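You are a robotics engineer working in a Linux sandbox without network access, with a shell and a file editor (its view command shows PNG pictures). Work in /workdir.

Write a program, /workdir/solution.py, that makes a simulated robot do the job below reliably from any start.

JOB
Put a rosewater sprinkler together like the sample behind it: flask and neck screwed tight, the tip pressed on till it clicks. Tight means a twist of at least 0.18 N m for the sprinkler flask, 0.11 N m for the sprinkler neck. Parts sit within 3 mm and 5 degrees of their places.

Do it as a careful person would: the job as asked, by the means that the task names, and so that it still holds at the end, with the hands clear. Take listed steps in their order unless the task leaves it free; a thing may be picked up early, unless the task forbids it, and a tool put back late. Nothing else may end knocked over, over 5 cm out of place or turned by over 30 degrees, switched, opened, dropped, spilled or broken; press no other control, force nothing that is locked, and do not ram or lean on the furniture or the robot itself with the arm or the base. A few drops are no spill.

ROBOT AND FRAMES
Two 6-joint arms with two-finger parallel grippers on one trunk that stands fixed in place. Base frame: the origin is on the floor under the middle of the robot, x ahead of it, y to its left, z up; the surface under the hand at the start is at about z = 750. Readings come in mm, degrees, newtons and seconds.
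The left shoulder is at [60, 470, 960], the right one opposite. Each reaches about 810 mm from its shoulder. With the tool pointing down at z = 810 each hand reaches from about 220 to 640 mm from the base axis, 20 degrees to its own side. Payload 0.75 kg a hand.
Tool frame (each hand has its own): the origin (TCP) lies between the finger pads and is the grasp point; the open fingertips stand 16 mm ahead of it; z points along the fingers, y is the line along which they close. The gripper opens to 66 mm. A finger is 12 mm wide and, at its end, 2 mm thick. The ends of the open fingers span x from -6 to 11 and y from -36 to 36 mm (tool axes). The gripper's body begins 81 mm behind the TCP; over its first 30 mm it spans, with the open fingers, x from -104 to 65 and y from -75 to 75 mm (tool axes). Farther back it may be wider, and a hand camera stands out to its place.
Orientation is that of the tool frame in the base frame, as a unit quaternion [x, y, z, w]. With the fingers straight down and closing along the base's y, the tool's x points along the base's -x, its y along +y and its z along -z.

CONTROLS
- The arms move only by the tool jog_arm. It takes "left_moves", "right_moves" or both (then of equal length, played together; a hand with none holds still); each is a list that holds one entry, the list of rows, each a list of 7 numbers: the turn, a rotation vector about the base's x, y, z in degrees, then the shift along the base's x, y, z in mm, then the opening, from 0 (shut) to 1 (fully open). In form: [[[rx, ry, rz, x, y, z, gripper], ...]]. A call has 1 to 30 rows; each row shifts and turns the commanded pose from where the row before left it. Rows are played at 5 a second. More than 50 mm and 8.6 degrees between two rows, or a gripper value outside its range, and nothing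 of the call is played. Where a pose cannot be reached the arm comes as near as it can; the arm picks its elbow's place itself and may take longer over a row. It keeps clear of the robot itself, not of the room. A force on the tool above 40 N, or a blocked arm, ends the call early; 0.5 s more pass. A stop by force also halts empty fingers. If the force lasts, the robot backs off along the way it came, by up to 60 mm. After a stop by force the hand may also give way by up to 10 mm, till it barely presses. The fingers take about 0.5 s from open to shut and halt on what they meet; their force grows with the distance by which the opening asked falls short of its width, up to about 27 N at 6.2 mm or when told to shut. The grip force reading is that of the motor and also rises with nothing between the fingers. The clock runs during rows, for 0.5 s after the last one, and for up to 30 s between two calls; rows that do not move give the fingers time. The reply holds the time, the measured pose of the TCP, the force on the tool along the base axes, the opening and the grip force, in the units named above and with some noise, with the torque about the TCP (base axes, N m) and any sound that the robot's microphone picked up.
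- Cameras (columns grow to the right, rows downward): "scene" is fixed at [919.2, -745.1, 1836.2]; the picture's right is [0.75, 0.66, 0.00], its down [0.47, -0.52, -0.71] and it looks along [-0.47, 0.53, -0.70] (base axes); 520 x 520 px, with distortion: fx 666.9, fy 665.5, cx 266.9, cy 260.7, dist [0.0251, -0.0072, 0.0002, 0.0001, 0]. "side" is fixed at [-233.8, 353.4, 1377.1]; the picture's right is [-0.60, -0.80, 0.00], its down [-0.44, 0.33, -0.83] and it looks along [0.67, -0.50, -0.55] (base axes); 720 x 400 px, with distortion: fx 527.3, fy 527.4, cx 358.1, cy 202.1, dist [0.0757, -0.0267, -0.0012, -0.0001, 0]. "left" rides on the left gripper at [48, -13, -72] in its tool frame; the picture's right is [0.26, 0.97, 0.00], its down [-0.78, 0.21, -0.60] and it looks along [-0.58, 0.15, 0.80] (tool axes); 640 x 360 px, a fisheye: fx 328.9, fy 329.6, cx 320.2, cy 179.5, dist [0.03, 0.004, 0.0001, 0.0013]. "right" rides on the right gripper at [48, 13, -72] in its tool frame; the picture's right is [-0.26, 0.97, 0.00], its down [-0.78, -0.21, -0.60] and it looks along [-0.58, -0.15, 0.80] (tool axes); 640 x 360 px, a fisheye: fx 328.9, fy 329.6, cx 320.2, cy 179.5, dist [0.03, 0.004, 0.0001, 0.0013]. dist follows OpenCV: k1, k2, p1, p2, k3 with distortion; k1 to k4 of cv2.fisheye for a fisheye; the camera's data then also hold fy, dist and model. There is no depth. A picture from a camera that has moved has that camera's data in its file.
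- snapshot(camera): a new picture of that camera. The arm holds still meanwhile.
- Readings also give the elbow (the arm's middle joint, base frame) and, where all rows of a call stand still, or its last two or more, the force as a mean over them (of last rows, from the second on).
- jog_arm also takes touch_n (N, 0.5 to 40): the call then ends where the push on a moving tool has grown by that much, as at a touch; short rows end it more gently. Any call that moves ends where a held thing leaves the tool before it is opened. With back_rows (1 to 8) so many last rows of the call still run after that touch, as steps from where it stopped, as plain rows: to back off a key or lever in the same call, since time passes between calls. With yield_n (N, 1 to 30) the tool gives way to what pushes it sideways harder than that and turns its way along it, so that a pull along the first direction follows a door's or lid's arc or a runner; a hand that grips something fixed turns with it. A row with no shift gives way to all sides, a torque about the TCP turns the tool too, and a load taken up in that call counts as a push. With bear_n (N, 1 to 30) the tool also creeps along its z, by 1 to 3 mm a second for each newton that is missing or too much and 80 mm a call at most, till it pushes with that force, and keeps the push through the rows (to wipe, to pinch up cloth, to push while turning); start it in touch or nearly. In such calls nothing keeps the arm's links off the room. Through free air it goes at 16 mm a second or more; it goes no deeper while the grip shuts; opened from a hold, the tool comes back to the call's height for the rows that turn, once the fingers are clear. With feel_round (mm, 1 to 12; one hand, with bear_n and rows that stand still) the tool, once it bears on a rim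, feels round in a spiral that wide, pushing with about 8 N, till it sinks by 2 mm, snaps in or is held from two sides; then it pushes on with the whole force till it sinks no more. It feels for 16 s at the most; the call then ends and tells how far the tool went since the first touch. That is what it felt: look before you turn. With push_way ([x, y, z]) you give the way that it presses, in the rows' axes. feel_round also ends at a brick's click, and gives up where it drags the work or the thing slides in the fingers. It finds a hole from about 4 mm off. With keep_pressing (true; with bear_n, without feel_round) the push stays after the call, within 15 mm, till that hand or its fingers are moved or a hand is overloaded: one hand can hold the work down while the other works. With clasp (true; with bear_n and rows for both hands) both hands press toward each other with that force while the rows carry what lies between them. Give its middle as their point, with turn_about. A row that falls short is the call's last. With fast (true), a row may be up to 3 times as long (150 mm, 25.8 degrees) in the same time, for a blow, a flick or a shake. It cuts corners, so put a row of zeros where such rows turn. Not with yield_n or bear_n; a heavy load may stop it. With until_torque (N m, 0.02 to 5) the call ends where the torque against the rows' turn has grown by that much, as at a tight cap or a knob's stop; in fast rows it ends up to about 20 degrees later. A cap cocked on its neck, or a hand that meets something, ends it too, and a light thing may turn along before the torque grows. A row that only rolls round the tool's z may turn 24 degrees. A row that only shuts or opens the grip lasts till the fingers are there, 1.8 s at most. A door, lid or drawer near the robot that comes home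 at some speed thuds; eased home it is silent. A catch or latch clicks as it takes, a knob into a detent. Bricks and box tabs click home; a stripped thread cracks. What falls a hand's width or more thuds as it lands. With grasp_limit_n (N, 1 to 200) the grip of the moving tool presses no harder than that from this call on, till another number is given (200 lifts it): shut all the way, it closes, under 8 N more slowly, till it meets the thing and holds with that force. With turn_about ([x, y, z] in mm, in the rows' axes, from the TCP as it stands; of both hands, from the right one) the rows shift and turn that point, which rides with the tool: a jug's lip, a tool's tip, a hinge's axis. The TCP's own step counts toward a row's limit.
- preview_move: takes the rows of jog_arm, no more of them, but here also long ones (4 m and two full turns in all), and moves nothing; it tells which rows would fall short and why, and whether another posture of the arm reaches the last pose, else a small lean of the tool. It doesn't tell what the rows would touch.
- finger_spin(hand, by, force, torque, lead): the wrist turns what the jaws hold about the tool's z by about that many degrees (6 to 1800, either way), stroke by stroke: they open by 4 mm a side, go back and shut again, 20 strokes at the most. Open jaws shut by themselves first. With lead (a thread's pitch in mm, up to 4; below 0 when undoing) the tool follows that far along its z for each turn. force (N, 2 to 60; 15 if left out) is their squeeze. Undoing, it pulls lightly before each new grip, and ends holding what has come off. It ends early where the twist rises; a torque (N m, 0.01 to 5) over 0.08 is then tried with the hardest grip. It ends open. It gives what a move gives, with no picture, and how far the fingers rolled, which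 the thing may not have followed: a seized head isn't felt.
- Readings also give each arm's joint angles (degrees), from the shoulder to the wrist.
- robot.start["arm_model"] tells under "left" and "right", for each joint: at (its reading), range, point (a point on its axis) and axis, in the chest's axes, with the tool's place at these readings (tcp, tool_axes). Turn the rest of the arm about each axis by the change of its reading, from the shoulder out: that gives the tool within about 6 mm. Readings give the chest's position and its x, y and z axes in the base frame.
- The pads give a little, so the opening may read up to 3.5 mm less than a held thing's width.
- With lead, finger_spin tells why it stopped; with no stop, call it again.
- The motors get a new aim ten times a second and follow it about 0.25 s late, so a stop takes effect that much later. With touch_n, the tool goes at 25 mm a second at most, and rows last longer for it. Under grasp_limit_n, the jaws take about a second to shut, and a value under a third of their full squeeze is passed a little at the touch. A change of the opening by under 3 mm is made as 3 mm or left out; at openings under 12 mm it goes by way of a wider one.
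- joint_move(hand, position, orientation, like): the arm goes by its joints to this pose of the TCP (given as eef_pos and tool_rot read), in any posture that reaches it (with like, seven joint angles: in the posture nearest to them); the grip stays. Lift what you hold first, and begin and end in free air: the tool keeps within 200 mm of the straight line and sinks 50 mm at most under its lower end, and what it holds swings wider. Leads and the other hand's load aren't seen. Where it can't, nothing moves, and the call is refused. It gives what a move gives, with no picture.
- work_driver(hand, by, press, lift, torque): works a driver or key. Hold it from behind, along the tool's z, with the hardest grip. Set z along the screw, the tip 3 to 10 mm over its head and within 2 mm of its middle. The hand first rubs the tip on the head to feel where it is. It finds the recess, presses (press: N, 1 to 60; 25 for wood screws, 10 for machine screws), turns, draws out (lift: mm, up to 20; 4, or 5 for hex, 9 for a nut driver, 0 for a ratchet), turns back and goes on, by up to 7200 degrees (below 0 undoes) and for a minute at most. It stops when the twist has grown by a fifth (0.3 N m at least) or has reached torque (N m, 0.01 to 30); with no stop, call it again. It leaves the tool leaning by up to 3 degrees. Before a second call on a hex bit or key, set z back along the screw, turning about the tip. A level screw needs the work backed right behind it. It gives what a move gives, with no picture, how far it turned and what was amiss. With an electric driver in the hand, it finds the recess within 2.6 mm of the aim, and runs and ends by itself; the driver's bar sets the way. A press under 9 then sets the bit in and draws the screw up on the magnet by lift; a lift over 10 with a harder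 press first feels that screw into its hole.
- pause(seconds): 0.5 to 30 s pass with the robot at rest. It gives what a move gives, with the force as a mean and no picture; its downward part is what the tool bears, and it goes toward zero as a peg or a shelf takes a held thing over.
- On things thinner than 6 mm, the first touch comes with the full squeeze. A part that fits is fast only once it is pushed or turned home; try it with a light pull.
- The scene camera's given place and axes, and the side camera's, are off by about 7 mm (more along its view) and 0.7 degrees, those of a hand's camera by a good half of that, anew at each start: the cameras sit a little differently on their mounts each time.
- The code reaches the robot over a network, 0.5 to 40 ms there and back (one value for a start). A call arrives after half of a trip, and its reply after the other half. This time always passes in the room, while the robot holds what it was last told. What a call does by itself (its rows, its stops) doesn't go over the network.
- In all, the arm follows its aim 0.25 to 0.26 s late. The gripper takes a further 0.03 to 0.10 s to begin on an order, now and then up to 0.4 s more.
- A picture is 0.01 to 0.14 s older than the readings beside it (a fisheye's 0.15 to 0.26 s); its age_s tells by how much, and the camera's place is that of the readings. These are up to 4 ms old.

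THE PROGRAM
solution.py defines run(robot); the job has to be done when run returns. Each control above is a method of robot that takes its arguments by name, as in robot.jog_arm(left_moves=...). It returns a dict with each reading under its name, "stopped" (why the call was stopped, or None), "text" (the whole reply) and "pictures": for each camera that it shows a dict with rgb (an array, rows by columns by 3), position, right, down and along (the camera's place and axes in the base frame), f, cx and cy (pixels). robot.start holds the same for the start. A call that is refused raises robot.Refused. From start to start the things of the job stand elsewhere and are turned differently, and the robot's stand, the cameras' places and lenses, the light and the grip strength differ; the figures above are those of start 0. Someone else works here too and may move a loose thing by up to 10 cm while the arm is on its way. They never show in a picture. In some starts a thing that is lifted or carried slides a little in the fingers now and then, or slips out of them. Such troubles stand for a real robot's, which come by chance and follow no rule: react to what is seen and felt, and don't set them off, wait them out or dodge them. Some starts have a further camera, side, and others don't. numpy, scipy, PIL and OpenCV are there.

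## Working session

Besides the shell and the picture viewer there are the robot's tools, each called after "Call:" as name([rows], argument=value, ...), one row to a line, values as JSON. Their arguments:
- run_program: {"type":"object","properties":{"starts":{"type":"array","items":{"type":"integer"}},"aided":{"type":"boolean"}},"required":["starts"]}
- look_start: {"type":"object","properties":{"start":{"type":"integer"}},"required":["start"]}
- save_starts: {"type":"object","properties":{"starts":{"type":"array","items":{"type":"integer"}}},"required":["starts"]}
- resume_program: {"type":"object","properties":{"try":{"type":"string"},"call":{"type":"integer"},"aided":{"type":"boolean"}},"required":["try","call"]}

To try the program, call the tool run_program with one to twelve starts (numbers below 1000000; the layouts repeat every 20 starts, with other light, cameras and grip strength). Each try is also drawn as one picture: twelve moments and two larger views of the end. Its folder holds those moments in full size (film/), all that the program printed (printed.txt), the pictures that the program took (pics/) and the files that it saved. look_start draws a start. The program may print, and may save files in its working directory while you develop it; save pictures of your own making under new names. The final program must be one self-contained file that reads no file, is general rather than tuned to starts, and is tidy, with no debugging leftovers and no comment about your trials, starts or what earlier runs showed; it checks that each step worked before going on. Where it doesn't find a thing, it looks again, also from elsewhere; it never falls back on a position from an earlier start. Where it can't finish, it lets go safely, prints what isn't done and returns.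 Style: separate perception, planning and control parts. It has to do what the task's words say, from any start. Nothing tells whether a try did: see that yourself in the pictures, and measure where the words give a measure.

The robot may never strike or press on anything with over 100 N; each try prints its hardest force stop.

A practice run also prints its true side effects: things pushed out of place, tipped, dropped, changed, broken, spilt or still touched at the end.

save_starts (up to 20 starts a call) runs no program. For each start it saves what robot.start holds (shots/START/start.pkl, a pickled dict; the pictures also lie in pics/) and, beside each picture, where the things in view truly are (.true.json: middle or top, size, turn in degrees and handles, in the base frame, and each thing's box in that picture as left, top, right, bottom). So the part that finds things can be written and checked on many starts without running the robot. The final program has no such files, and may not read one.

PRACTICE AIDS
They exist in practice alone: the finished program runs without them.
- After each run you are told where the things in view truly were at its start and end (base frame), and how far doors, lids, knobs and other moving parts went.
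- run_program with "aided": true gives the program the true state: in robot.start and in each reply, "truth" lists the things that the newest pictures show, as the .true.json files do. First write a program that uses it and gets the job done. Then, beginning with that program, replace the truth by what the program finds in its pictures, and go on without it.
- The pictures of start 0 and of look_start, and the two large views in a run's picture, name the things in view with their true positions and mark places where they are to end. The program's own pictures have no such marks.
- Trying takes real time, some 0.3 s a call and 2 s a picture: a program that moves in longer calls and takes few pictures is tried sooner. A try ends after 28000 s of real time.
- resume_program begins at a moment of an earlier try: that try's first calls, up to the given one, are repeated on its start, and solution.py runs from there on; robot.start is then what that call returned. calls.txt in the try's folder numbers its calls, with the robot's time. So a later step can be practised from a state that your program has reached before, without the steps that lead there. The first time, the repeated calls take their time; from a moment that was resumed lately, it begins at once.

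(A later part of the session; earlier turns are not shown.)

```bash
cd /workdir && cat src/c_eyes.py; cat mk.sh devtruth.py dev3.py e11.py e15.py sm.py
```

```text
# ======================================================================== perception: finding things

def resting(shape, axis):
    """The pose in which a part with its axis this way rests on level ground, its heart over the origin."""
    rotation = rotation_onto(UP, axis)
    heart = rotation @ shape.heart.mean(0)
    return pose([-heart[0], -heart[1], -(shape.rings @ rotation[2]).min()], rotation)


def directions(tilts, step):
    """Directions at these angles from the vertical, about so many degrees apart."""
    return [turn(UP * heading) @ turn([0, tilt, 0]) @ UP for tilt in tilts
            for heading in np.linspace(0, 360, int(360 * np.sin(tilt * DEG) / step) + 1, endpoint=False)]


def probes(shape, frame, eye, pixel_angle, slack=0.0):
    """Pairs of points just inside and just outside a shape's outline, or by some slack more."""
    local_eye = inward(frame, eye)
    pixel = pixel_angle * np.linalg.norm(local_eye)
    points, tangents, normals, kind, material, _ = shape.edges(local_eye, 5 * pixel + slack)
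    keep = (kind == LIMB) & (material == shape.material) & ~shape.hides(local_eye, points, -0.25)
    across = unit(np.cross(tangents, points - local_eye))
    across *= np.sign((across * normals).sum(1, keepdims=True))
    depths = (3.0 * pixel, 8.0) if isinstance(shape, Board) else (2.0 * pixel + slack,)
    return [outward(frame, np.vstack([(points + side * depth * across)[keep] for depth in depths])) for side in (-1, 1)]


def filling(views, shape, stance, spots):
    """How much of a shape's material some views (picture, camera's pose) show at each spot, and how well each view shows it."""
    hearts = spots[:, None] + outward(stance, shape.heart)
    filled, shown = np.array([picture.material_at(camera, hearts, shape.material) for picture, camera in views]).mean(3).swapaxes(0, 1)
    return filled.sum(0) / np.maximum(shown.sum(0), 1), shown


def candidates(views, shape, stances, spots, count, slack=0.0):
    """The few poses, each a stance at a spot, at which an outline stands out best in some views."""
    filled, shown = filling(views, shape, stances[0], spots)
    spots, shown, found = spots[filled > 0.4], shown[:, filled > 0.4], []
    tiles = spots[:, :2] // 60
    for tile in np.unique(tiles, axis=0):
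        inside = (tiles == tile).all(1)
        near, middle = spots[inside], spots[inside].mean(0)
        clearest = [views[index] for index in np.argsort(-shown[:, inside].mean(1))[:4]]
        for stance in stances:
            contrast = np.zeros(len(near))
            for picture, camera in clearest:
                pair = probes(shape, shifted(stance, middle), camera[:3, 3], 1 / picture.lens.focal[0], slack)
                inner, outer = ((near - middle)[:, None] + points for points in pair)
                contrast += picture.contrast(camera, inner, outer, shape.material)[0].mean(1) / len(clearest)
            found.append((contrast.max(), shifted(stance, near[contrast.argmax()])))
    chosen = []
    for contrast, frame in sorted(found, key=lambda entry: -entry[0]):
        if contrast > 0.15 and len(chosen) < count and all(np.abs(difference(frame, other)).max() > 25 for other in chosen):
            chosen.append(frame)
    return chosen


def spots_between(low, high, step=3.0):
    xs, ys = np.meshgrid(np.arange(low[0], high[0], step), np.arange(low[1], high[1], step))
    return np.c_[xs.ravel(), ys.ravel(), np.full(xs.size, TABLE_Z)]


# How well a thing fits a picture at a pose, and the pins that lead a fit there.
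Sighting = namedtuple("Sighting", "score frame pins")


class Eyes:
    """Keeps the belief up to date with the robot's readings and pictures."""
    ON_PEG = (0.3, 0.3, 0.01, 0.5, 0.5, 0.2)
    ON_GROUND = (1.0, 1.0, 0.01, 2.0, 2.0, 0.3)
    SLID = (4.0, 4.0, 0.01, 0.8, 0.8, 1.0)
    ASTRAY = (8.0, 8.0, 0.01, 3.0, 3.0, 3.0)
    WORK_AREA = ((200, -480), (800, 480))
    FARTHEST_MOVE = 125.0
    MISFIT, GOOD_FIT, FEWEST_POINTS = 0.08, 0.16, 25
    PROMINENT = 0.33

    def __init__(self, robot):
        self.robot, self.belief = robot, Belief(robot.start)
        self.missing, self.moved = {*BOARDS, "foot", "sample"}, set()
        self.first_survey = None
        self.note(robot.start)

    def note(self, reply):
        self.reading = reply
        self.belief.follow({hand: chain.refine(chain.from_reading(reply[hand + "_joint angles"]), read_pose(reply, hand))
                            for hand, chain in self.belief.chains.items()})

    def picture(self, camera):
        belief = self.belief
        data = self.robot.snapshot(camera=camera)["pictures"][camera]
        joints = dict(belief.joints)
        if camera in HANDS:
            joints[camera] = belief.chains[camera].refine(joints[camera], given_pose(data) @ inverse(belief.mounts[camera]))
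            belief.follow(joints)
        return Picture(camera, data, joints, {hand: self.reading[hand + "_finger_gap"] for hand in HANDS})

    def look(self, camera):
        """Takes a picture and fits all things to it. Those that are missing or not in their places are sought."""
        belief, picture = self.belief, self.picture(camera)
        if belief.held(camera):
            self.follow_hold(picture, belief.held(camera))
        trial = belief.copy()
        picture.fits = trial.observe(picture, list(belief.bodies))
        self.missing -= {name for name in picture.fits if self.shows(picture, name)}
        wanted = [name for name in (*BOARDS, "foot", "sample") if name in self.missing or self._doubtful(picture, name)]
        found = {name: self.seek(picture, name) for name in wanted}
        self.missing -= {name for name in wanted if found[name]}
        if wanted:
            gone = [part for name in wanted if not found[name] and self.misses(picture, name) for part in belief.stack(name)]
            picture.fits.update(belief.observe(picture, [name for name in belief.bodies if name not in gone], sum(found.values(), [])))
        else:
            belief.mean, belief.covariance = trial.mean, trial.covariance
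        if "tip" in belief.bodies and belief.bodies["tip"].parent not in BOARDS:
            self.read_holes(picture)
        return picture

    def read_holes(self, picture):
        """The tip's outline hardly tells how it leans; from near by, the rings of holes in its top do."""
        belief, middle = self.belief, 15.5 * UP
        camera = inverse(shifted(belief.pose("tip"), belief.pose("tip")[:3, :3] @ middle)) @ belief.camera_frame(picture)[0]
        if np.linalg.norm(camera[:3, 3]) > 150:
            return
        leans = Rotation.from_rotvec(np.array(list(product(range(-20, 21), range(-20, 21), [0]))) * DEG).as_matrix()
        holes = np.einsum("mij,nj->mni", leans, TIP_HOLES - middle)
        facing = (unit(holes) * unit(camera[:3, 3] - holes)).sum(-1) > 0.25
        darkness = picture.sample(picture.specks, picture.lens.project(inward(camera, holes)))
        scores = (darkness * facing).sum(1) / np.maximum(facing.sum(1), 80)
        if scores.max() > max(0.06, 3 * np.median(scores)):
            belief.swivel("tip", middle, leans[scores.argmax()])

    def shows(self, picture, name):
        """Whether a picture clearly shows a thing in its place."""
        fit, count = picture.fits.get(name, (0.0, 0))
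        return count >= self.FEWEST_POINTS and fit > self.GOOD_FIT

    def misses(self, picture, name):
        """Whether a picture should have shown a thing and did not. The collar's glints blur it from afar."""
        fit, count = picture.fits.get(name, (0.0, 0))
        return count >= self.FEWEST_POINTS * (2 if name == "collar" else 1) and fit < self.MISFIT

    def gone(self, name, pictures):
        """Whether a thing is clearly missing in one of some pictures and shows in none."""
        return any(self.misses(picture, name) for picture in pictures) and self.unconfirmed(name, pictures)

    def unconfirmed(self, name, pictures):
        """Whether the place of a thing is in view in some pictures and none of them clearly shows it."""
        in_view = any(picture.fits.get(name, (0.0, 0))[1] >= self.FEWEST_POINTS for picture in pictures)
        return in_view and not any(self.shows(picture, name) for picture in pictures)

    def _doubtful(self, picture, name):
        body = self.belief.bodies.get(name)
        return body is not None and body.parent is None and any(self.misses(picture, part) for part in self.belief.stack(name))

    def refit(self, pictures):
        """Uses pictures once more, now that everything in them is roughly known."""
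        belief, joints = self.belief, dict(self.belief.joints)
        belief.forget_certainty()
        for picture in pictures:
            belief.follow(picture.joints)
            belief.observe(picture, list(belief.bodies))
        belief.follow(joints)

    def table_edge(self, inside):
        """How near to the robot the table reaches: the first line across it, seen from a place known to be on it."""
        picture = self.picture("scene")
        fits = self.belief.observe(picture, list(self.belief.bodies))
        if max(fits[name][0] for name in BOARDS) < self.GOOD_FIT:
            return inside
        xs = np.arange(inside, inside - 200, -2.0)
        points = np.array([[[x, y, TABLE_Z] for y in range(-380, 381, 10)] for x in xs])
        colours = picture.sample(picture.colour, picture.lens.project(inward(self.belief.camera_frame(picture)[0], points)))
        change = np.linalg.norm(np.median(colours[6:] - colours[:-6], axis=1), axis=1)
        return xs[np.argmax(change > 2.2) + 3]

    # ---------------------------------------------------------------- parts in the fingers

    def follow_hold(self, picture, part):
        """Searches a hand's picture for a part that may have slid or turned in its fingers, and moves it where it fits far better."""
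        belief, shape, hand = self.belief, SHAPES[part], picture.camera
        tool, hold, bare = belief.pose(hand), belief.relative(part, hand), picture.unmasked()
        camera, down = inverse(tool) @ belief.camera_frame(picture)[0], unit(-tool[2, :3] * [1, 0, 1])
        pivot = outward(hold, PARTS[part].carry.height * UP)

        def likelihood(shifts, place):
            aside = np.linalg.norm(shifts - np.maximum(shifts @ down, 0)[..., None] * down, axis=-1)
            return 1 / (1 + (aside / 7) ** 2) / (1 + (angle_between(place[:3, 2], hold[:3, 2]) / 40) ** 2)

        def refined(start):
            fit, place = self._held_fit(picture, part, start)
            return fit * likelihood(outward(place, PARTS[part].carry.height * UP) - pivot, place), place

        shifts = np.array(list(product(range(-9, 10), [0], range(-3, 15))), float)
        angles, rough = np.arange(-3, 4) * np.clip(330 / shape.height, 4, 10), []
        for sideways, forward in product([0] if part == "neck" else angles, angles):
            place = pose(pivot, turn([sideways, forward, 0])) @ shifted(hold, -pivot)
            pair = probes(shape, place, camera[:3, 3], 1 / picture.lens.focal[0], 0.2)
            scores = bare.contrast(camera, *(points + shifts[:, None] for points in pair), shape.material)[0].mean(1)
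            scores *= likelihood(shifts, place)
            rough.append((scores.max(), shifted(place, shifts[scores.argmax()])))
        score, place = max((refined(start) for _, start in sorted(rough, key=lambda entry: -entry[0])[:10]), key=lambda entry: entry[0])
        present = refined(hold)[0]
        if score > max(1.4 * present, present + 0.05):
            belief.put(part, hand, place, self.SLID)

    def _held_fit(self, picture, part, start):
        """Fits a held part to its hand's picture. Returns how well its edges fit, a ring's hole too, and the hold that it comes to."""
        trial = self.belief.copy()
        trial.put(part, picture.camera, start, self.SLID)
        trial.observe(picture, [part])
        outline = trial.outline(picture, [part])
        misses, quality = picture.match(outline, np.full(len(outline["kind"]), Belief.SPREADS[-1]))
        kinds = [(outline["name"] == part) & (outline["kind"] == kind) for kind in ((LIMB, CREASE) if SHAPES[part].bore else (LIMB,))]
        fit = sum((quality * (np.abs(misses) < 1.2))[mine].sum() / max(mine.sum(), 1) for mine in kinds)
        return fit, trial.relative(part, picture.camera)

    # ---------------------------------------------------------------- things that stand on the table

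    def _stand(self, belief, name, frame):
        """Starts a thing anew, roughly at a pose on the table; a new board comes with its parts."""
        new = name not in belief.bodies
        belief.put(name, None, frame, (0.02, 0.02, 10.0 if name in BOARDS else 0.01, 40.0, 40.0, 0.1))
        if new and name in BOARDS:
            for part, (along, height) in SHAPES[name].pegs.items():
                belief.put(part, name, pose([along, 0, height]), self.ON_PEG)

    def _sighting(self, picture, name, frame):
        """Fits a thing and all on it, starting from a pose; the part that stands out least gives the score."""
        trial = self.belief.copy()
        self._stand(trial, name, frame)
        fit, count = trial.observe(picture, trial.stack(name))[name]
        camera = trial.camera_frame(picture)[0]
        score = min(self._prominence(picture, trial, part) for part in trial.stack(name) if part != "collar")
        if fit < self.GOOD_FIT or count < self.FEWEST_POINTS or not self._plausible(picture, trial, name):
            score = 0.0
        pins = [(name, point, picture.lens.project(inward(camera, outward(trial.pose(name), point))))
                for point in ([[60, 0, 10], [-60, 0, 10]] if name in BOARDS else [[0, 0, 10]])]
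        return Sighting(score, frame, pins)

    @staticmethod
    def _prominence(picture, belief, name):
        """How clearly a body's material ends at its outline, from 0 to 1; 0 where too little of it is in view."""
        camera, shape = belief.camera_frame(picture)[0], SHAPES[name]
        inner, outer = probes(shape, belief.pose(name), camera[:3, 3], 1 / picture.lens.focal[0])
        contrast, shown = picture.contrast(camera, inner, outer, shape.material)
        return contrast.sum() / max(shown.sum(), 0.75 * len(shown))

    def _plausible(self, picture, belief, name):
        """A foot stands on the bare table, and the sample's is the one that has a bead on it from the start."""
        if name not in ("foot", "sample"):
            return True
        camera, frame = belief.camera_frame(picture)[0], belief.pose(name)
        outer = probes(SHAPES["foot"], frame, camera[:3, 3], 1 / picture.lens.focal[0])[1]
        if picture.material_at(camera, outer[None], FELT)[0].mean() > 0.1 and name not in self.belief.bodies:
            return False
        return "bead" in belief.stack(name) or self._bears_bead(picture, belief, name) == (name == "sample")

    @staticmethod
    def _bears_bead(picture, belief, name):
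        """Whether a foot has a bead on it, as the sample's has; None where the picture does not tell."""
        ring = outward(shifted(belief.pose(name), PARTS["bead"].home * UP), SHAPES["bead"].heart * [1.5, 1.5, 1])
        camera = belief.camera_frame(picture)[0]
        copper, shown = picture.material_at(camera, ring[None], COPPER)
        brass = picture.material_at(camera, ring[None], BRASS)[0]
        return bool((copper > brass + 0.1).mean() > 0.2) if shown.all() else None

    def seek(self, picture, name):
        """Searches a picture for a thing on the table and starts it anew where it is found. Returns its pins."""
        belief, known = self.belief, name in self.belief.bodies
        place = belief.position(name) if known else None
        spots = spots_between(*((place - self.FARTHEST_MOVE, place + self.FARTHEST_MOVE) if known else self.WORK_AREA))
        stances = [pose(rotation=turn(UP * angle)) for angle in range(0, 360, 10 if name in BOARDS else 360)]
        frames = candidates([(picture, belief.camera_frame(picture)[0])], SHAPES[name], stances, spots, 4)
        best = max((self._sighting(picture, name, frame) for frame in frames), key=lambda sighting: sighting.score, default=None)
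        if best is None or best.score < self.PROMINENT:
            return []
        if known:
            shift = np.linalg.norm(best.frame[:3, 3] - place)
            doubt = np.sqrt(np.trace(belief.doubt(name, picture.camera, place)))
            if doubt > 5 and shift < 3 * doubt:
                return best.pins
            if shift > 5:
                self.moved.add(name)
        self._stand(belief, name, best.frame)
        return best.pins

    # ---------------------------------------------------------------- parts that have gone astray

    @staticmethod
    def _unexplained(belief, pictures):
        """Views, as pictures with their cameras' poses, in which all the known parts are masked."""
        trial, views = belief.copy(), []
        for picture in pictures:
            trial.follow(picture.joints)
            trial.observe(picture, list(trial.bodies))
            camera = trial.camera_frame(picture)[0]
            views.append((picture.without(camera, [(SHAPES[name], trial.pose(name)) for name in trial.bodies if name not in BOARDS]), camera))
        return views

    def glimpse(self, part, pictures):
        """Rough poses, the likeliest first, at which a lost part may stand or lie: on the ground, or on the work."""
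        belief, shape = self.belief, SHAPES[part]
        spots = spots_between(*self.WORK_AREA)
        spots[:, 2] = belief.ground(spots)
        base = PARTS[part].base
        if base in belief.stack("foot"):
            heights = np.arange(PARTS[part].loose, SHAPES[base].height + 3, 3.0)
            spots = np.vstack([spots, outward(belief.pose(base), heights[:, None] * UP)])
        stances = [resting(shape, axis) for axis in directions((0, 90), 1200 / max(shape.height, 30))]
        if self.first_survey:
            spots = spots[filling(self._unexplained(*self.first_survey), shape, stances[0], spots)[0] < 0.25]
        return candidates(self._unexplained(belief, pictures), shape, stances, spots, 3, slack=2.0)

    def pin_down(self, part, rough, pictures):
        """Fits a lost part, near a rough pose but turned in any way, to some near pictures. Returns whether it is there."""
        belief, shape = self.belief, SHAPES[part]
        skin, step = outward(rough, shape.skin), max(2.5, shape.radius / 6)
        spots = np.array(list(product(*(np.arange(low - 12, high + 12, step) for low, high in zip(skin.min(0), skin.max(0))))))
        apart = 14 if part == "neck" else 22.5
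        stances = [pose(-rotation @ shape.heart.mean(0), rotation)
                   for axis in directions(np.arange(0, 91 if shape.bore else 170, apart), apart) for rotation in [rotation_onto(UP, axis)]]
        trials = [self._trial(part, frame, pictures) for frame in candidates(self._unexplained(belief, pictures), shape, stances, spots, 6, slack=1.0)]
        score, frame = max(trials, key=lambda trial: trial[0], default=(0.0, None))
        if score > self.PROMINENT * self.GOOD_FIT:
            self._lodge(part, frame)
        return part in belief.bodies

    def _lodge(self, part, frame):
        """Starts a found part anew: on its base, its peg or the ground where it stands on one of them, else just as it was seen."""
        belief, base = self.belief, PARTS[part].base
        board = next(name for name in BOARDS if part in SHAPES[name].pegs)
        along, height = SHAPES[board].pegs[part]
        rests = [(board, [along, 0, height], self.ON_PEG), (None, [*frame[:2, 3], belief.ground(frame[:3, 3])], self.ON_GROUND)]
        if base in belief.stack("foot"):
            rests.append((base, PARTS[part].loose * UP, self.ON_PEG))
        for parent, point, sigma in rests:
            if angle_between(frame[:3, 2], UP) < 10 and np.linalg.norm(outward(belief.pose(parent), point) - frame[:3, 3]) < 4:
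                belief.put(part, parent, pose(point), sigma)
                return
        belief.put(part, None, frame, (3.0, 3.0, 0.01, 1.5, 1.5, 1.5))

    def _trial(self, part, frame, pictures):
        """Fits a part to pictures, starting from a pose. Returns how well it fits, and the pose that it comes to."""
        for _ in range(2):
            trial, scores = self.belief.copy(), []
            trial.put(part, None, frame, self.ASTRAY)
            for picture in pictures:
                trial.follow(picture.joints)
                scores.append(trial.observe(picture, list(trial.bodies))[part][0] * self._prominence(picture, trial, part))
            frame = trial.pose(part)
        return np.mean(scores), frame
#!/bin/bash
cat "$@" > /workdir/solution.py


TRUTH_NAMES={'sprinkler foot':'foot','sprinkler flask':'flask','copper bead':'bead','green petal collar':'collar','sprinkler neck':'neck','pierced sprinkler tip':'tip','long peg board':'long board','small peg board':'small board','sample sprinkler':'sample','sample sign':'sign','water jug':'jug'}
def tdict(tr): return {TRUTH_NAMES.get(t['name'],t['name']):t for t in tr}
def seed_truth(B,T,sig=3.):
    for b in BOARDS:
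        pegs=SHAPES[b].pegs; a,c=list(pegs)[0],list(pegs)[-1]; d=np.array(T[c]['centre'][:2])-T[a]['centre'][:2]
        B.put(b,None,pose([*T[b]['centre'][:2],TABLE_Z],turn(UP*np.degrees(np.arctan2(d[1],d[0])))),[.02,.02,2,sig,sig,.1])
        for n,(u,z) in pegs.items(): B.put(n,b,pose([u,0,z]),[.3,.3,.01,.5,.5,.2])
    B.put('foot',None,pose([*T['foot']['centre'][:2],TABLE_Z]),[.02,.02,.01,sig,sig,.1])
def overlay(B,pic,rgb,sc=1,names=None):
    im=cv2.resize(rgb,None,fx=sc,fy=sc,interpolation=cv2.INTER_CUBIC); o=B.outline(pic,names or list(B.bodies))
    for uv in (o['pixel'] if o else []): cv2.circle(im,tuple(np.round(((uv+.5)*sc-.5)*8).astype(int)),5,(255,0,255),-1,cv2.LINE_AA,3)
    return im
np.set_printoptions(precision=2,suppress=True,linewidth=200)

import pickle,time,traceback,sys
LOG=open('dev.txt','w'); print0=print
def print(*a,**k): print0(*a,**k,file=LOG,flush=True); str(a[0]).startswith(('Set','!!','Not')) and print0(*a)
class Spy:
    """robot proxy that logs calls"""
    def __init__(s,robot): s.r=robot; s.start=robot.start; s.Refused=robot.Refused; s.log=[('start',{},robot.start)]; s.T=tdict(robot.start.get('truth',[])); s.rgb=None; s.A=None
    def __getattr__(s,name):
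        def f(**k):
            r=getattr(s.r,name)(**k); s.log.append((name,k,{a:b for a,b in r.items() if a!='pictures'})); N=tdict(r.get('truth',[]))
            E=s.A.eyes.reading if name=='snapshot' else r
            for n,t in N.items():
                if n in s.T and np.linalg.norm(np.subtract(t['centre'],s.T[n]['centre']))>4 and not s.A.belief.carrier(n):
                    d=[np.subtract(E[h+'_eef_pos'],s.T[n]['centre']).round() for h in HANDS]
                    print('   MOVED #%d'%(len(s.log)-1),n,s.T[n]['centre'],t['centre'],t['yaw']-s.T[n]['yaw'],t['tilt'],'hand',min(d,key=np.linalg.norm))
            s.T.update(N)
            if name=='snapshot': s.rgb=r['pictures'][k['camera']]['rgb']
            else:
                x=' | '.join(l for l in r['text'].split('\n') if not l.startswith(('left_','right_','clock','chest','left joints','right joints','stops so','head pan')))
                if x: print('   !#%d'%(len(s.log)-1),x[:260])
            return r
        return f
NPIC=[0]
def spy_on(robot):
    R=Spy(robot); look0=Eyes.look; seek0=Eyes.seek
    def seek(s,p,n):
        r=seek0(s,p,n); s.txt+=' [%s%s]'%(n[:4],'+' if r else '-'); return r
    def look(s,c):
        s.txt=''; pic=look0(s,c); NPIC[0]+=1; B=s.belief; held=[n for n,b in B.bodies.items() if b.parent==c]
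        print('  look',NPIC[0],'#%d'%(len(R.log)-1),c[0],' '.join('%s:%.2f'%(k[:4],v[0]) for k,v in pic.fits.items() if v[1]>20),s.txt,*['hold %s %s'%(B.relative(n,c)[:3,3],B.relative(n,c)[:2,2]*57.3) for n in held])
        cv2.imwrite('o%02d.jpg'%NPIC[0],overlay(B,pic,R.rgb)[...,::-1]); return pic
    fh0=Eyes.follow_hold
    def fh(s,p,n):
        a=s.belief.relative(n,p.camera); t=time.time(); fh0(s,p,n); b=s.belief.relative(n,p.camera); piv=PARTS[n].carry.height*UP
        if np.abs(a-b).max()>1e-6: print('!! slid',n,(outward(b,piv)-outward(a,piv)).round(1),'%.0fdeg'%angle_between(a[:3,2],b[:3,2]),'#%d'%(len(R.log)-1))
    Eyes.follow_hold=fh
    Eyes.look=look; Eyes.seek=seek
    def trace(s,arm,part,*x):
        B=s.belief; rel=B.relative(part,PARTS[part].base) if part!='foot' else B.pose(part); t=R.T.get(part); f=R.T.get('foot')
        print('    ',part,'#%d'%(len(R.log)-1),'rel',rel[:3,3],'tilt %.1f'%angle_between(rel[:3,2],UP),'z %.1f roll %.1f lag %.1f'%(arm.tool[2,3],arm.joints[5],arm.chain.solve(arm.command,arm.joints)[5]-arm.joints[5]),'F',arm.read('force'),'Tz',arm.read('torque')[2],'gap',arm.read('finger_gap'),*x,'' if t is None else 'T y%d t%d z%d fy%d'%(t['yaw'],t['tilt'],t['foot_top_z'][0],f['yaw']))
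    Assembler.trace=trace
    for nm in('survey','take','move_foot','put_on','screw','press_home','withdraw','set_down'):
        def wrap(nm,f):
            def g(s,*a): print('==',nm,*[getattr(x,'hand',x) for x in a],'#%d'%(len(R.log)-1)); return f(s,*a)
            return g
        setattr(Assembler,nm,wrap(nm,getattr(Assembler,nm)))
    return R
def run(robot):
    R=spy_on(robot); A=R.A=Assembler(R); t=time.time()
    try: A.assemble(); print('!! left:',A.to_do,'%.0fs'%(time.time()-t))
    except Exception: print('!!',traceback.format_exc())
    finally: pickle.dump(R.log,open('log.pkl','wb'))
import random
def run(robot):
    """drop test: drops parts on purpose to practise the recovery"""
    R=spy_on(robot); A=R.A=Assembler(R); t=time.time(); rng=np.random.default_rng(int(abs(robot.start['left_eef_pos'][0])*10)); B=A.belief
    rec=[]; look1=Eyes.look
    def look(s,c):
        p=look1(s,c); p.rgb=R.rgb; return p
    Eyes.look=look
    def slim(p): q=copy(p); q.colour=q.materials=q.masked=None; return vars(q)
    g0=Eyes.glimpse; p0=Eyes.pin_down
    def state(s): return {k:v for k,v in vars(s.belief.copy()).items() if k not in('chains','bodies')},{n:(b.parent,b.place) for n,b in s.belief.bodies.items()}
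    def keep(pics): return [dict(camera=p.camera,joints=p.joints,gaps=p.gaps,rgb=p.rgb) for p in pics]
    def glimpse(s,part,pics):
        t=time.time(); st=state(s); r=g0(s,part,pics); rec.append(('glimpse',part,st,keep(pics),R.T[part])); print('  glimpse',part,[(f[:3,3].round(),f[:3,2].round(1)) for f in r],'T',R.T[part]['centre'],R.T[part]['tilt'],'%.0fs'%(time.time()-t)); return r
    def pin(s,part,rough,pics):
        t=time.time(); st=state(s); r=p0(s,part,rough,pics); rec.append(('pin',part,st,keep(pics),R.T[part],rough)); print('  pin',part,r,r and (outward(B.pose(part),SHAPES[part].height/2*UP),angle_between(B.pose(part)[:3,2],UP)),'T',R.T[part]['centre'],R.T[part]['tilt'],'%.0fs'%(time.time()-t)); return r
    Eyes.glimpse=glimpse; Eyes.pin_down=pin
    dropped=set(); take0=Assembler.take
    def take(s,part):
        take0(s,part)
        if part not in dropped and part in DROP:
            dropped.add(part); arm=s.arms[B.carrier(part)]; d=(B.position('foot')-B.position(part))*[1,1,0]
            arm.go(shifted(arm.tool,rng.uniform(5,25)*UP)); arm.go(shifted(arm.tool,unit(d)*rng.uniform(0,25)+[*rng.normal(0,4,2),0]),rest=1)
            arm.set_gap(66); arm.set_gap(66); print('!! dropped',part); raise Setback('dropped')
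    Assembler.take=take
    try: A.MOST_SETBACKS=9; A.assemble(); print('!! left:',A.to_do,'%.0fs'%(time.time()-t))
    except Exception: print('!!',traceback.format_exc())
    finally: pickle.dump(R.log,open('log.pkl','wb')); pickle.dump(rec,open('rec.pkl','wb'))
DROP=list(PARTS)
import sys,re,glob
# compact summary of dev logs
for d in sorted(glob.glob(f'runs/{sys.argv[1]}_start*'),key=lambda x:int(x.split('start')[1])):
    L=[l.replace('head pan, tilt: ','H') for l in open(d+'/dev.txt').read().split('\n') if not re.search(r'head pan[^|]*$',l)]; out=[]; first={}; tw={}; tries={}; sec=None
    for l in L:
        if l.startswith('=='): sec=l.split()[1]
        if 'left: []' in l: continue
        m=re.match(r'     (\w+) #.*T y(-?\d+) t(\d+) z(\d+) fy(-?\d+)',l)
        if m:
            p=m[1]; y,t,z,fy=map(int,m.groups()[1:])
            if sec=='put_on': first[p]=y-fy; tries[p]=tries.get(p,0)+1
            x=re.search(r'twist (-?[\d.]+)',l)
            if x: tw.setdefault(p,[]).append(float(x[1]))
            if 'FITTED' in l:
                s='%s n%d t%d z%d'%(p[:4],tries.get(p,0),t,z)
                if p in tw:
                    a=(first[p]-(y-fy)+180)%360-180
                    if p=='flask': fl=y-fy
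                    s+=' %ddeg %.2f/%d'%(a,max(tw[p]),len(tw[p]))
                out.append(s)
        if ('MOVED' in l and not re.search(r'MOVED #\d+ (tip .* 993.0|bead|collar|flask|neck)',l)) or l.startswith(('Set','!!')) or (l.startswith('   !') and 'snap' not in l): out.append('\n      '+l.strip()[:170]+'\n   ')
    print(d.split('start')[1],' | '.join(out).rstrip())
```

```bash
cd /workdir && cat src/d_planning.py
```

```text
# ======================================================================== planning

def tool_axes(heading, tilt=0.0, roll=0.0):
    """The tool pointing down, then leaning so that it points toward the heading, then rolled about its own z."""
    return turn(UP * heading) @ turn([0, -tilt, 0]) @ np.diag([-1.0, 1.0, -1.0]) @ turn(UP * roll)


def grasp_pose(grip, frame, axes):
    """The tool's pose, with these axes, for a grip on a part that has this frame."""
    return pose(outward(frame, grip.height * UP) - axes @ grip.seat, axes)


def holding_pose(hold, bottom, axes):
    """The tool's pose, with about these axes, in which a part held so stands upright with its bottom at a point."""
    axes = rotation_onto(axes @ hold[:3, 2], UP) @ axes
    return pose(bottom - axes @ hold[:3, 3], axes)


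def backed_off(tool, distance):
    """A pose moved as nearly upward as it can be without its fingers moving across their gap."""
    return shifted(tool, distance * unit(UP - tool[2, 1] * tool[:3, 1]))


def approach_gap(grip):
    return min(OPENING, grip.width + 24)


class Gripper:
    """Boxes (low corner, high corner) around a gripper, in its tool's axes."""
    BODY = np.array([[[30, -35, -111], [70, 35, -62]], [[-104, -75, -140], [65, 75, -81]],
                     [[-55, -55, -240], [55, 55, -140]]], float)
    FINGER = np.array([[[-7, 0, 0], [12, 9, 17]], [[-14, 0, -20], [16, 18, 0]],
                       [[-23, 0, -45], [22, 32, -20]], [[-32, 0, -81], [30, 42, -45]]], float)
    FINGERTIP = np.array([6.0, 0.0, 16.5])

    @classmethod
    def fingers(cls, gap):
        one = cls.FINGER + [0, gap / 2, 0]
        return np.concatenate([one, np.sort(one * [1, -1, 1], axis=1)])

    @staticmethod
    def around(shape, hold):
        heights = np.linspace(0, shape.height, 4)
        rings = [outward(hold, [[x * r, y * r, z] for x, y in ((1, 0), (0, 1), (-1, 0), (0, -1)) for z in (a, b)])
                 for a, b in zip(heights, heights[1:]) for r in [max(map(shape.radius_at, np.linspace(a, b, 5)))]]
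        return np.array([[ring.min(0), ring.max(0)] for ring in rings])

    @staticmethod
    def distance(boxes, tool, points):
        """From the nearest point to the nearest box; below zero by how deep it lies inside."""
        if not len(points):
            return np.inf
        beyond = np.abs(inward(tool, points)[:, None] - boxes.mean(1)) - (boxes[:, 1] - boxes[:, 0]) / 2
        return float((np.linalg.norm(np.maximum(beyond, 0), axis=2) + np.minimum(beyond.max(2), 0)).min())

    @staticmethod
    def lowest(boxes, tool):
        return float(tool[2, 3] + np.minimum(boxes[:, 0] * tool[2, :3], boxes[:, 1] * tool[2, :3]).sum(1).min())


Gripper.SKIN = np.vstack([low + np.array(list(product(np.linspace(0, 1, count), repeat=3))) * (high - low)
                          for boxes, count in ((Gripper.BODY, 5), (Gripper.fingers(OPENING), 3)) for low, high in boxes])


class Room:
    """What a hand has to keep clear of: the known things, and whatever may stand around the work area."""
    FENCE_DISTANCE, FENCE_HEIGHT = 68.0, 215.0
    FENCE_WAYS = np.array([turn(UP * angle)[:2, 0] for angle in range(-100, 101, 10)]).T
    SAFE = 1.0

    def __init__(self, belief, area, hands):
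        self.points = {name: outward(belief.pose(name), body.shape.skin)
                       for name, body in belief.bodies.items() if belief.carrier(name) in (None, *hands)}
        self.points.update({hand: outward(belief.pose(hand), Gripper.SKIN) for hand in hands})
        self.fence = (area @ self.FENCE_WAYS).max(0) + self.FENCE_DISTANCE if len(area) else np.inf

    def clearance(self, tool, gap, load=None, touching=()):
        """The fingers and their load may come close to the things that they are to touch; the rest may not."""
        front = Gripper.fingers(gap) if load is None else np.concatenate([Gripper.fingers(gap), load])
        others = [points for name, points in self.points.items() if name not in touching]
        return min((outward(tool, Gripper.SKIN)[:, ::2] - [TRUNK_FRONT, TRUNK_TOP]).max(1).min(),
                   Gripper.distance(Gripper.BODY, tool, np.vstack(list(self.points.values()))),
                   Gripper.distance(front, tool, np.vstack(others)),
                   Gripper.lowest(Gripper.BODY, tool) - TABLE_Z - Board.felt_z,
                   np.inf if touching else Gripper.lowest(front, tool) - TABLE_Z - Board.felt_z)

    def risk(self, tool):
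        """Zero for a gripper well within the fence around the work area or well over it; grows as it goes beyond."""
        points = outward(tool, Gripper.SKIN)
        beyond = np.minimum((points[:, :2] @ self.FENCE_WAYS - self.fence).max(1), TABLE_Z + self.FENCE_HEIGHT - points[:, 2])
        return max(0.0, beyond.max() + 15) / 12


class Planner:
    """Chooses places, grips, views and ways. Poses are true ones; postures are joint angles as they will read."""
    UPRIGHT_REACH = 548.0
    EASY_ELBOW = 58.0
    TILTS = (0, 12, 20, -20, 28, -28, 36, -36, 44, -44, 52, -52, 62, -62, 75, -75, 90, -90)
    LEAST_CLEARANCE = 6.0
    OVERVIEWS = ((400, 150, 0, 30), (420, 0, 10, 30), (380, 290, 0, 15), (540, 120, 20, 20), (300, 60, 0, 30))
    CLOSE_VIEWS = ((320, 15, 35), (290, 0, -35), (260, 25, 0))

    def __init__(self, belief):
        self.belief = belief
        self.area, self.table_edge = np.zeros((0, 2)), np.inf

    def mark_area(self):
        """The table is sure to be there between the places where the boards and the foot have stood."""
        belief = self.belief
        rim = [belief.position("foot")[:2] + SHAPES["foot"].radius * turn(UP * a)[:2, 0] for a in range(0, 360, 30)]
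        corners = [outward(belief.pose(name), np.c_[SHAPES[name].corners, np.zeros(4)])[:, :2] for name in BOARDS]
        self.area = cv2.convexHull(np.vstack([self.area, rim, *corners]).astype(np.float32))[:, 0]

    def room(self, *hands):
        """The room as it stands, with these hands in it."""
        return Room(self.belief, self.area, hands)

    def heading(self, hand, point):
        return bearing(point - self.belief.chains[hand].shoulder)

    def reach(self, hand, point):
        return np.linalg.norm((point - self.belief.chains[hand].shoulder)[..., :2], axis=-1)

    def nearer_hand(self, point):
        return min(HANDS, key=lambda hand: self.reach(hand, point))

    # ---------------------------------------------------------------- postures

    def _guess(self, hand, goal):
        """A rough posture for a pose: the arm turned toward the wrist, and the wrist turned as the pose has it."""
        chain = self.belief.chains[hand]
        joints = np.array([self.heading(hand, goal[:3, 3] - 200 * goal[:3, 2]), 25, 75, 0, 0, 0.0])
        straight = chain.forward(joints)[:3, :3]
        first, bend, last = Rotation.from_matrix(straight.T @ goal[:3, :3]).as_euler("ZYZ", degrees=True)
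        return joints + [0, 0, 0, -first, bend, -last]

    def posture(self, hand, goal, seed=None, spare=1.0):
        """The posture for a pose, or None where the arm would be stretched, at a limit or near a singular place."""
        chain = self.belief.chains[hand]
        joints = chain.solve(goal, self._guess(hand, goal) if seed is None else seed)
        if joints is None:
            return None
        joints = joints - self.belief.joint_error(hand, joints - self.belief.joint_error(hand, joints))
        low = np.maximum(chain.limits[:, 0] + 3, [-175, -175, 24 + 14 * spare, -165, 8 + 12 * spare, -175])
        high = np.minimum(chain.limits[:, 1] - 3, [175, 175, 175, 165, 175, 175])
        return joints if (joints > low).all() and (joints < high).all() else None

    def pose_at(self, hand, joints):
        return self.belief.chains[hand].forward(joints + self.belief.joint_error(hand, joints))

    def line(self, hand, joints, goal, step):
        """Postures along the straight way from a posture to a pose, or None."""
        start = self.pose_at(hand, joints)
        change = difference(goal, start)
        count = int(max(np.linalg.norm(change[3:]) / step, np.linalg.norm(change[:3]) / 5)) + 1
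        path = [joints]
        for share in np.arange(1, count + 1) / count:
            between = pose(start[:3, 3] + share * change[3:], turn(share * change[:3]) @ start[:3, :3])
            path.append(self.posture(hand, between, path[-1], spare=0.0))
            if path[-1] is None:
                return None
        return path[1:]

    def above(self, hand, tool, height):
        """The pose at a height straight over another, leaning outward as far as it takes to reach there."""
        across = turn(UP * self.heading(hand, tool[:3, 3]))[:, 1]
        for lean in range(0, 41, 5):
            top = pose([*tool[:2, 3], height], turn(-lean * across) @ tool[:3, :3])
            if self.posture(hand, top, spare=0.7) is not None:
                break
        return top

    def _raised(self, hand, joints, height):
        tool = self.pose_at(hand, joints)
        return [] if tool[2, 3] > height - 5 else self.line(hand, joints, self.above(hand, tool, height), 22)

    def route(self, hand, goal, gap, load=None):
        """Postures that lead up, across (in a swing, or else straight) and down to a pose, no higher than it takes to stay clear."""
        start, end, room = self.belief.joints[hand], self.posture(hand, goal, spare=0.5), self.room(OTHER[hand])
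        if end is None:
            return None
        heights = [self.pose_at(hand, joints)[2, 3] for joints in (start, end)]
        for swing, height in product((True, False), np.arange(min(heights), 1140, 20)):
            up, down = self._raised(hand, start, height), self._raised(hand, end, height)
            if up is None or down is None:
                continue
            first, last = ([start, *up][-1], [end, *down][-1])
            count = int(np.abs((last - first) * [1, 1, 1, 0.7, 0.7, 0.4]).sum() / 4) + 3
            across = np.linspace(first, last, count)[1:] if swing else self.line(hand, first, self.pose_at(hand, last), 25)
            if across is None:
                continue
            tools = [self.pose_at(hand, joints) for joints in (first, *across)]
            risks = np.array([room.risk(tool) for tool in tools])
            valley = np.maximum(np.minimum.accumulate(risks), np.minimum.accumulate(risks[::-1])[::-1])
            if (risks <= np.maximum(valley + 0.1, room.SAFE)).all() and min(room.clearance(tool, gap, load) for tool in tools) > 14:
                return [*up, *across, *[end, *down][-2::-1]]
        return None

    # ---------------------------------------------------------------- grips

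    def _strain(self, hand, tool, rise, room, gap, touching):
        """The cost of working at a pose and of coming straight down to it from so much higher; None if it can't be."""
        joints = self.posture(hand, tool)
        if joints is None or self.posture(hand, backed_off(tool, rise), joints) is None:
            return None
        clearance = min(room.clearance(backed_off(tool, share * rise), gap, None, touching) for share in (0, 0.5, 1))
        if clearance < self.LEAST_CLEARANCE:
            return None
        return (max(0.0, 18 - clearance) / 5 + room.risk(tool) + max(0.0, self.EASY_ELBOW - joints[2]) / 12
                + abs(joints[3]) / 60 + abs(joints[5]) / 120 + 3 * abs(tool[2, 1]))

    def _best_axes(self, hand, heading, tilt, pose_for, rise, room, gap, touching):
        best = None
        for offset in sorted(range(-160, 181, 20), key=abs):
            if best and best[0] < abs(offset) / 150:
                break
            tool = pose_for(tool_axes(heading + offset, tilt))
            cost = None if tool is None else self._strain(hand, tool, rise, room, gap, touching)
            if cost is not None and (best is None or cost < best[0]):
                best = cost, tool[:3, :3]
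        return best

    def grasp(self, grip, part, axes):
        """The tool's pose for a grip on a part, raised till the fingertips just touch level ground, or clear a board's edge."""
        tool = grasp_pose(grip, self.belief.pose(part), axes)
        tips = outward(tool, list(product((-5, 9), np.outer((-0.5, 0.5), (grip.width, approach_gap(grip) + 6)).ravel(), (16.5,))))
        ground = self.belief.ground(tips)
        margin = 1.0 if np.ptp(ground) else -0.5
        return shifted(tool, max(0.0, (ground + margin - tips[:, 2]).max()) * UP)

    def taking(self, hand, part, tilt, room):
        """Cost and axes of the best way for a hand to take a part with this tilt against the part's axis, or None."""
        frame, grip = self.belief.pose(part), PARTS[part].carry
        lean = rotation_onto(UP, frame[:3, 2])

        def pose_for(axes):
            tool = self.grasp(grip, part, lean @ axes)
            level = abs(tool[2, 1]) < 0.65 and angle_between(tool[:3, 2], -UP) < 46
            return tool if level and tool[2, 3] < grasp_pose(grip, frame, lean @ axes)[2, 3] + 6 else None
        heading = bearing(frame[:3, 2]) if angle_between(frame[:3, 2], UP) > 10 else self.heading(hand, frame[:3, 3])
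        touching = (*self.belief.stack(part), self.belief.bodies[part].parent or part)
        return self._best_axes(hand, heading, tilt, pose_for, 30, room, approach_gap(grip), touching)

    def putting(self, hand, part, hold, bottom, room):
        """Cost and axes of the best way to set a part, held so, down at a point, or None."""
        tilt = np.arctan2(-hold[0, 2], -hold[2, 2]) / DEG
        rise = 25 if part == "foot" else SHAPES[PARTS[part].base].height - PARTS[part].loose + 12
        return self._best_axes(hand, self.heading(hand, bottom), tilt, lambda axes: holding_pose(hold, bottom, axes), rise,
                               room, approach_gap(PARTS[part].carry), (part, *self.belief.stack("foot")))

    def grip(self, part, bottom, hands=HANDS):
        """The cost, hand and axes with which to take a part so that it can be put down at a point, or None."""
        room, best = self.room(), None
        lean = angle_between(self.belief.pose(part)[:3, 2], UP)
        for tilt, hand in product(self.TILTS, hands):
            cost = abs(tilt) / 20 + (0.7 if tilt and PARTS[part].thread else 0.0)
            farthest = max(self.reach(hand, bottom), self.reach(hand, self.belief.position(part)))
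            if (best and best[0] < cost) or abs(tilt) < lean - 46 or abs(tilt) > lean + 46 or farthest > 595 + 205 * np.sin(abs(tilt) * DEG):
                continue
            hold = inverse(grasp_pose(PARTS[part].carry, np.eye(4), tool_axes(0, tilt)))
            taking = self.taking(hand, part, tilt, room)
            putting = taking and self.putting(hand, part, hold, bottom, room)
            if putting and (best is None or cost + putting[0] + taking[0] < best[0]):
                best = cost + putting[0] + taking[0], hand, taking[1]
        return best

    # ---------------------------------------------------------------- places

    def driver(self, point):
        """The hand that can best stand upright over a point to screw there, or None."""
        hand = self.nearer_hand(point)
        return hand if self.reach(hand, point) < self.UPRIGHT_REACH + 12 else None

    def _leeway(self, spots):
        """How far a foot at these spots is from the boards."""
        gaps = [np.maximum(np.abs(inward(self.belief.pose(name), spots)[..., :2]) - SHAPES[name].half, 0) for name in BOARDS]
        return np.linalg.norm(gaps, axis=-1).min(0) - SHAPES["foot"].radius

    def _slide_lengths(self, start, spots):
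        """The lengths of the foot's straight ways to some spots; endless where a board is in the way."""
        leeway = self._leeway(np.linspace(start, spots, 16))
        return np.where(leeway.min(0) >= min(8.0, leeway[0, 0] - 0.5), np.linalg.norm(spots - start, axis=1), np.inf)

    def _table_spots(self):
        """The foot's place and a grid of spots, and how far each lies within the known part of the table."""
        low, high = np.minimum(self.area.min(0), [self.table_edge + 10, np.inf]), self.area.max(0)
        table = cv2.convexHull(np.float32([*self.area, low, [low[0], high[1]]]))
        spots = np.vstack([self.belief.position("foot"), spots_between(low, high, 6.0)])
        return spots, np.array([cv2.pointPolygonTest(table, (float(x), float(y)), True) for x, y, _ in spots])

    def spare_place(self, hand, part):
        """The tool's pose for standing a held part on a free spot of the table near by, or None."""
        belief, room, hold = self.belief, self.room(), self.belief.relative(part, hand)
        spots, inside = self._table_spots()
        free = self._leeway(spots) + SHAPES["foot"].radius - approach_gap(PARTS[part].carry) / 2
        cost = np.linalg.norm(spots - belief.position(part), axis=1) / 300 + np.maximum(50 - inside, 0) / 12 + np.maximum(25 - free, 0) / 5
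        cost += np.maximum(self.reach(hand, spots) - 500, 0) / 60
        for name in set(belief.bodies) - {*BOARDS, part}:
            cost += np.maximum((165 if name == "sample" else 120) - np.linalg.norm((spots - belief.position(name))[:, :2], axis=1), 0) / 12
        fits = (inside > 10) & (free > 8)
        for spot in spots[fits][np.argsort(cost[fits])][:200:4]:
            putting = self.putting(hand, part, hold, spot, room)
            if putting:
                return holding_pose(hold, spot, putting[1])
        return None

    def slide(self):
        """The foot's way, as two points, to the best free spot where a hand can screw; None if there is no such spot."""
        belief, start = self.belief, self.belief.position("foot")
        spots, inside = self._table_spots()
        free, reaches = self._leeway(spots), [self.reach(hand, spots) for hand in HANDS]
        near, far = np.min(reaches, axis=0), np.max(reaches, axis=0)
        cost = (np.maximum(near - 515, 0) / 20 + np.maximum(far - 600, 0) / 50 + np.maximum(25 - free, 0) / 10
                + np.maximum(45 - inside, 0) / 12)
        cost[1:] += 1.0
        for name in set(belief.bodies) - {*BOARDS, *belief.stack("foot")}:
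            distance = np.linalg.norm((spots - belief.position(name))[:, :2], axis=1)
            cost += np.where(distance < (165 if name == "sample" else 55), np.inf, np.maximum(125 - distance, 0) / 40)
        fits = (near < self.UPRIGHT_REACH) & (far < 700) & (inside > 20) & (free > 10) & np.isfinite(cost)
        if not fits.any():
            return None
        bends = np.vstack([start, spots[(inside > 0) & (free > 8) & (free < 30)][::7]])
        lengths = self._slide_lengths(start, bends)[:, None] + [self._slide_lengths(bend, spots[fits]) for bend in bends]
        lengths[1:] += 30
        total = cost[fits] + lengths / 300
        bend, site = np.unravel_index(total.argmin(), total.shape)
        return [bends[bend], spots[fits][site]] if np.isfinite(total.min()) else None

    # ---------------------------------------------------------------- views

    def view(self, hand, point, distance, tilt=0.0, offset=0.0, sight=22.0):
        """The tool's pose from which its camera has a point so many degrees off the way that the fingers point."""
        axes = tool_axes(self.heading(hand, point) + offset, tilt)
        line = axes @ [-np.sin(sight * DEG), 0, np.cos(sight * DEG)]
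        return pose(point - distance * line - axes @ self.belief.mounts[hand][:3, 3], axes)

    def _free(self, hand, views, room):
        """Those of some poses that a hand can get to and that are well clear of everything."""
        return (tool for tool in views if room.risk(tool) <= room.SAFE and room.clearance(tool, OPENING) > 35
                and self.posture(hand, tool) is not None and self.route(hand, tool, OPENING))

    def overviews(self, hand):
        """Poses high over the table from which a hand sees its side of it, the most telling ones first."""
        side = 1 if hand == "left" else -1
        views = [self.view(hand, np.array([x, y * side, TABLE_Z]), 400, tilt, offset * side) for x, y, tilt, offset in self.OVERVIEWS]
        return list(self._free(hand, views, self.room(OTHER[hand])))

    def close_views(self, hand, point, nearer=0):
        """Poses from which a hand sees a point from unlike sides; by so much nearer than usual where there is room."""
        room, views = self.room(OTHER[hand]), []
        for distance, tilt, offset in self.CLOSE_VIEWS:
            tools = (self.view(hand, point, distance + more, tilt, offset) for more in range(-nearer, 101, 25))
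            views += islice(self._free(hand, tools, room), 1)
        return views

    def lookout(self, hand, point):
        """A pose from which a hand watches the other one work at a point, across that one's own view; or None."""
        worker, views = self.belief.pose(OTHER[hand]), []
        for distance, tilt, offset in product((220, 260, 300, 340), (34, 26, 18, 10), range(-45, 46, 15)):
            tool = self.view(hand, point, distance, tilt, offset, sight=36.0)
            alike = abs(unit(tool[:2, 0]) @ unit(worker[:2, 0]))
            hidden = behind_trunk(outward(tool, self.belief.mounts[hand][:3, 3]), self.belief.position("foot") + 10 * UP)
            views.append((distance / 80 - tilt / 16 + abs(offset) / 90 + 2 * alike ** 2 + 0.7 * hidden, tool))
        return next(self._free(hand, (tool for _, tool in sorted(views, key=lambda view: view[0])), self.room(OTHER[hand])), None)
```

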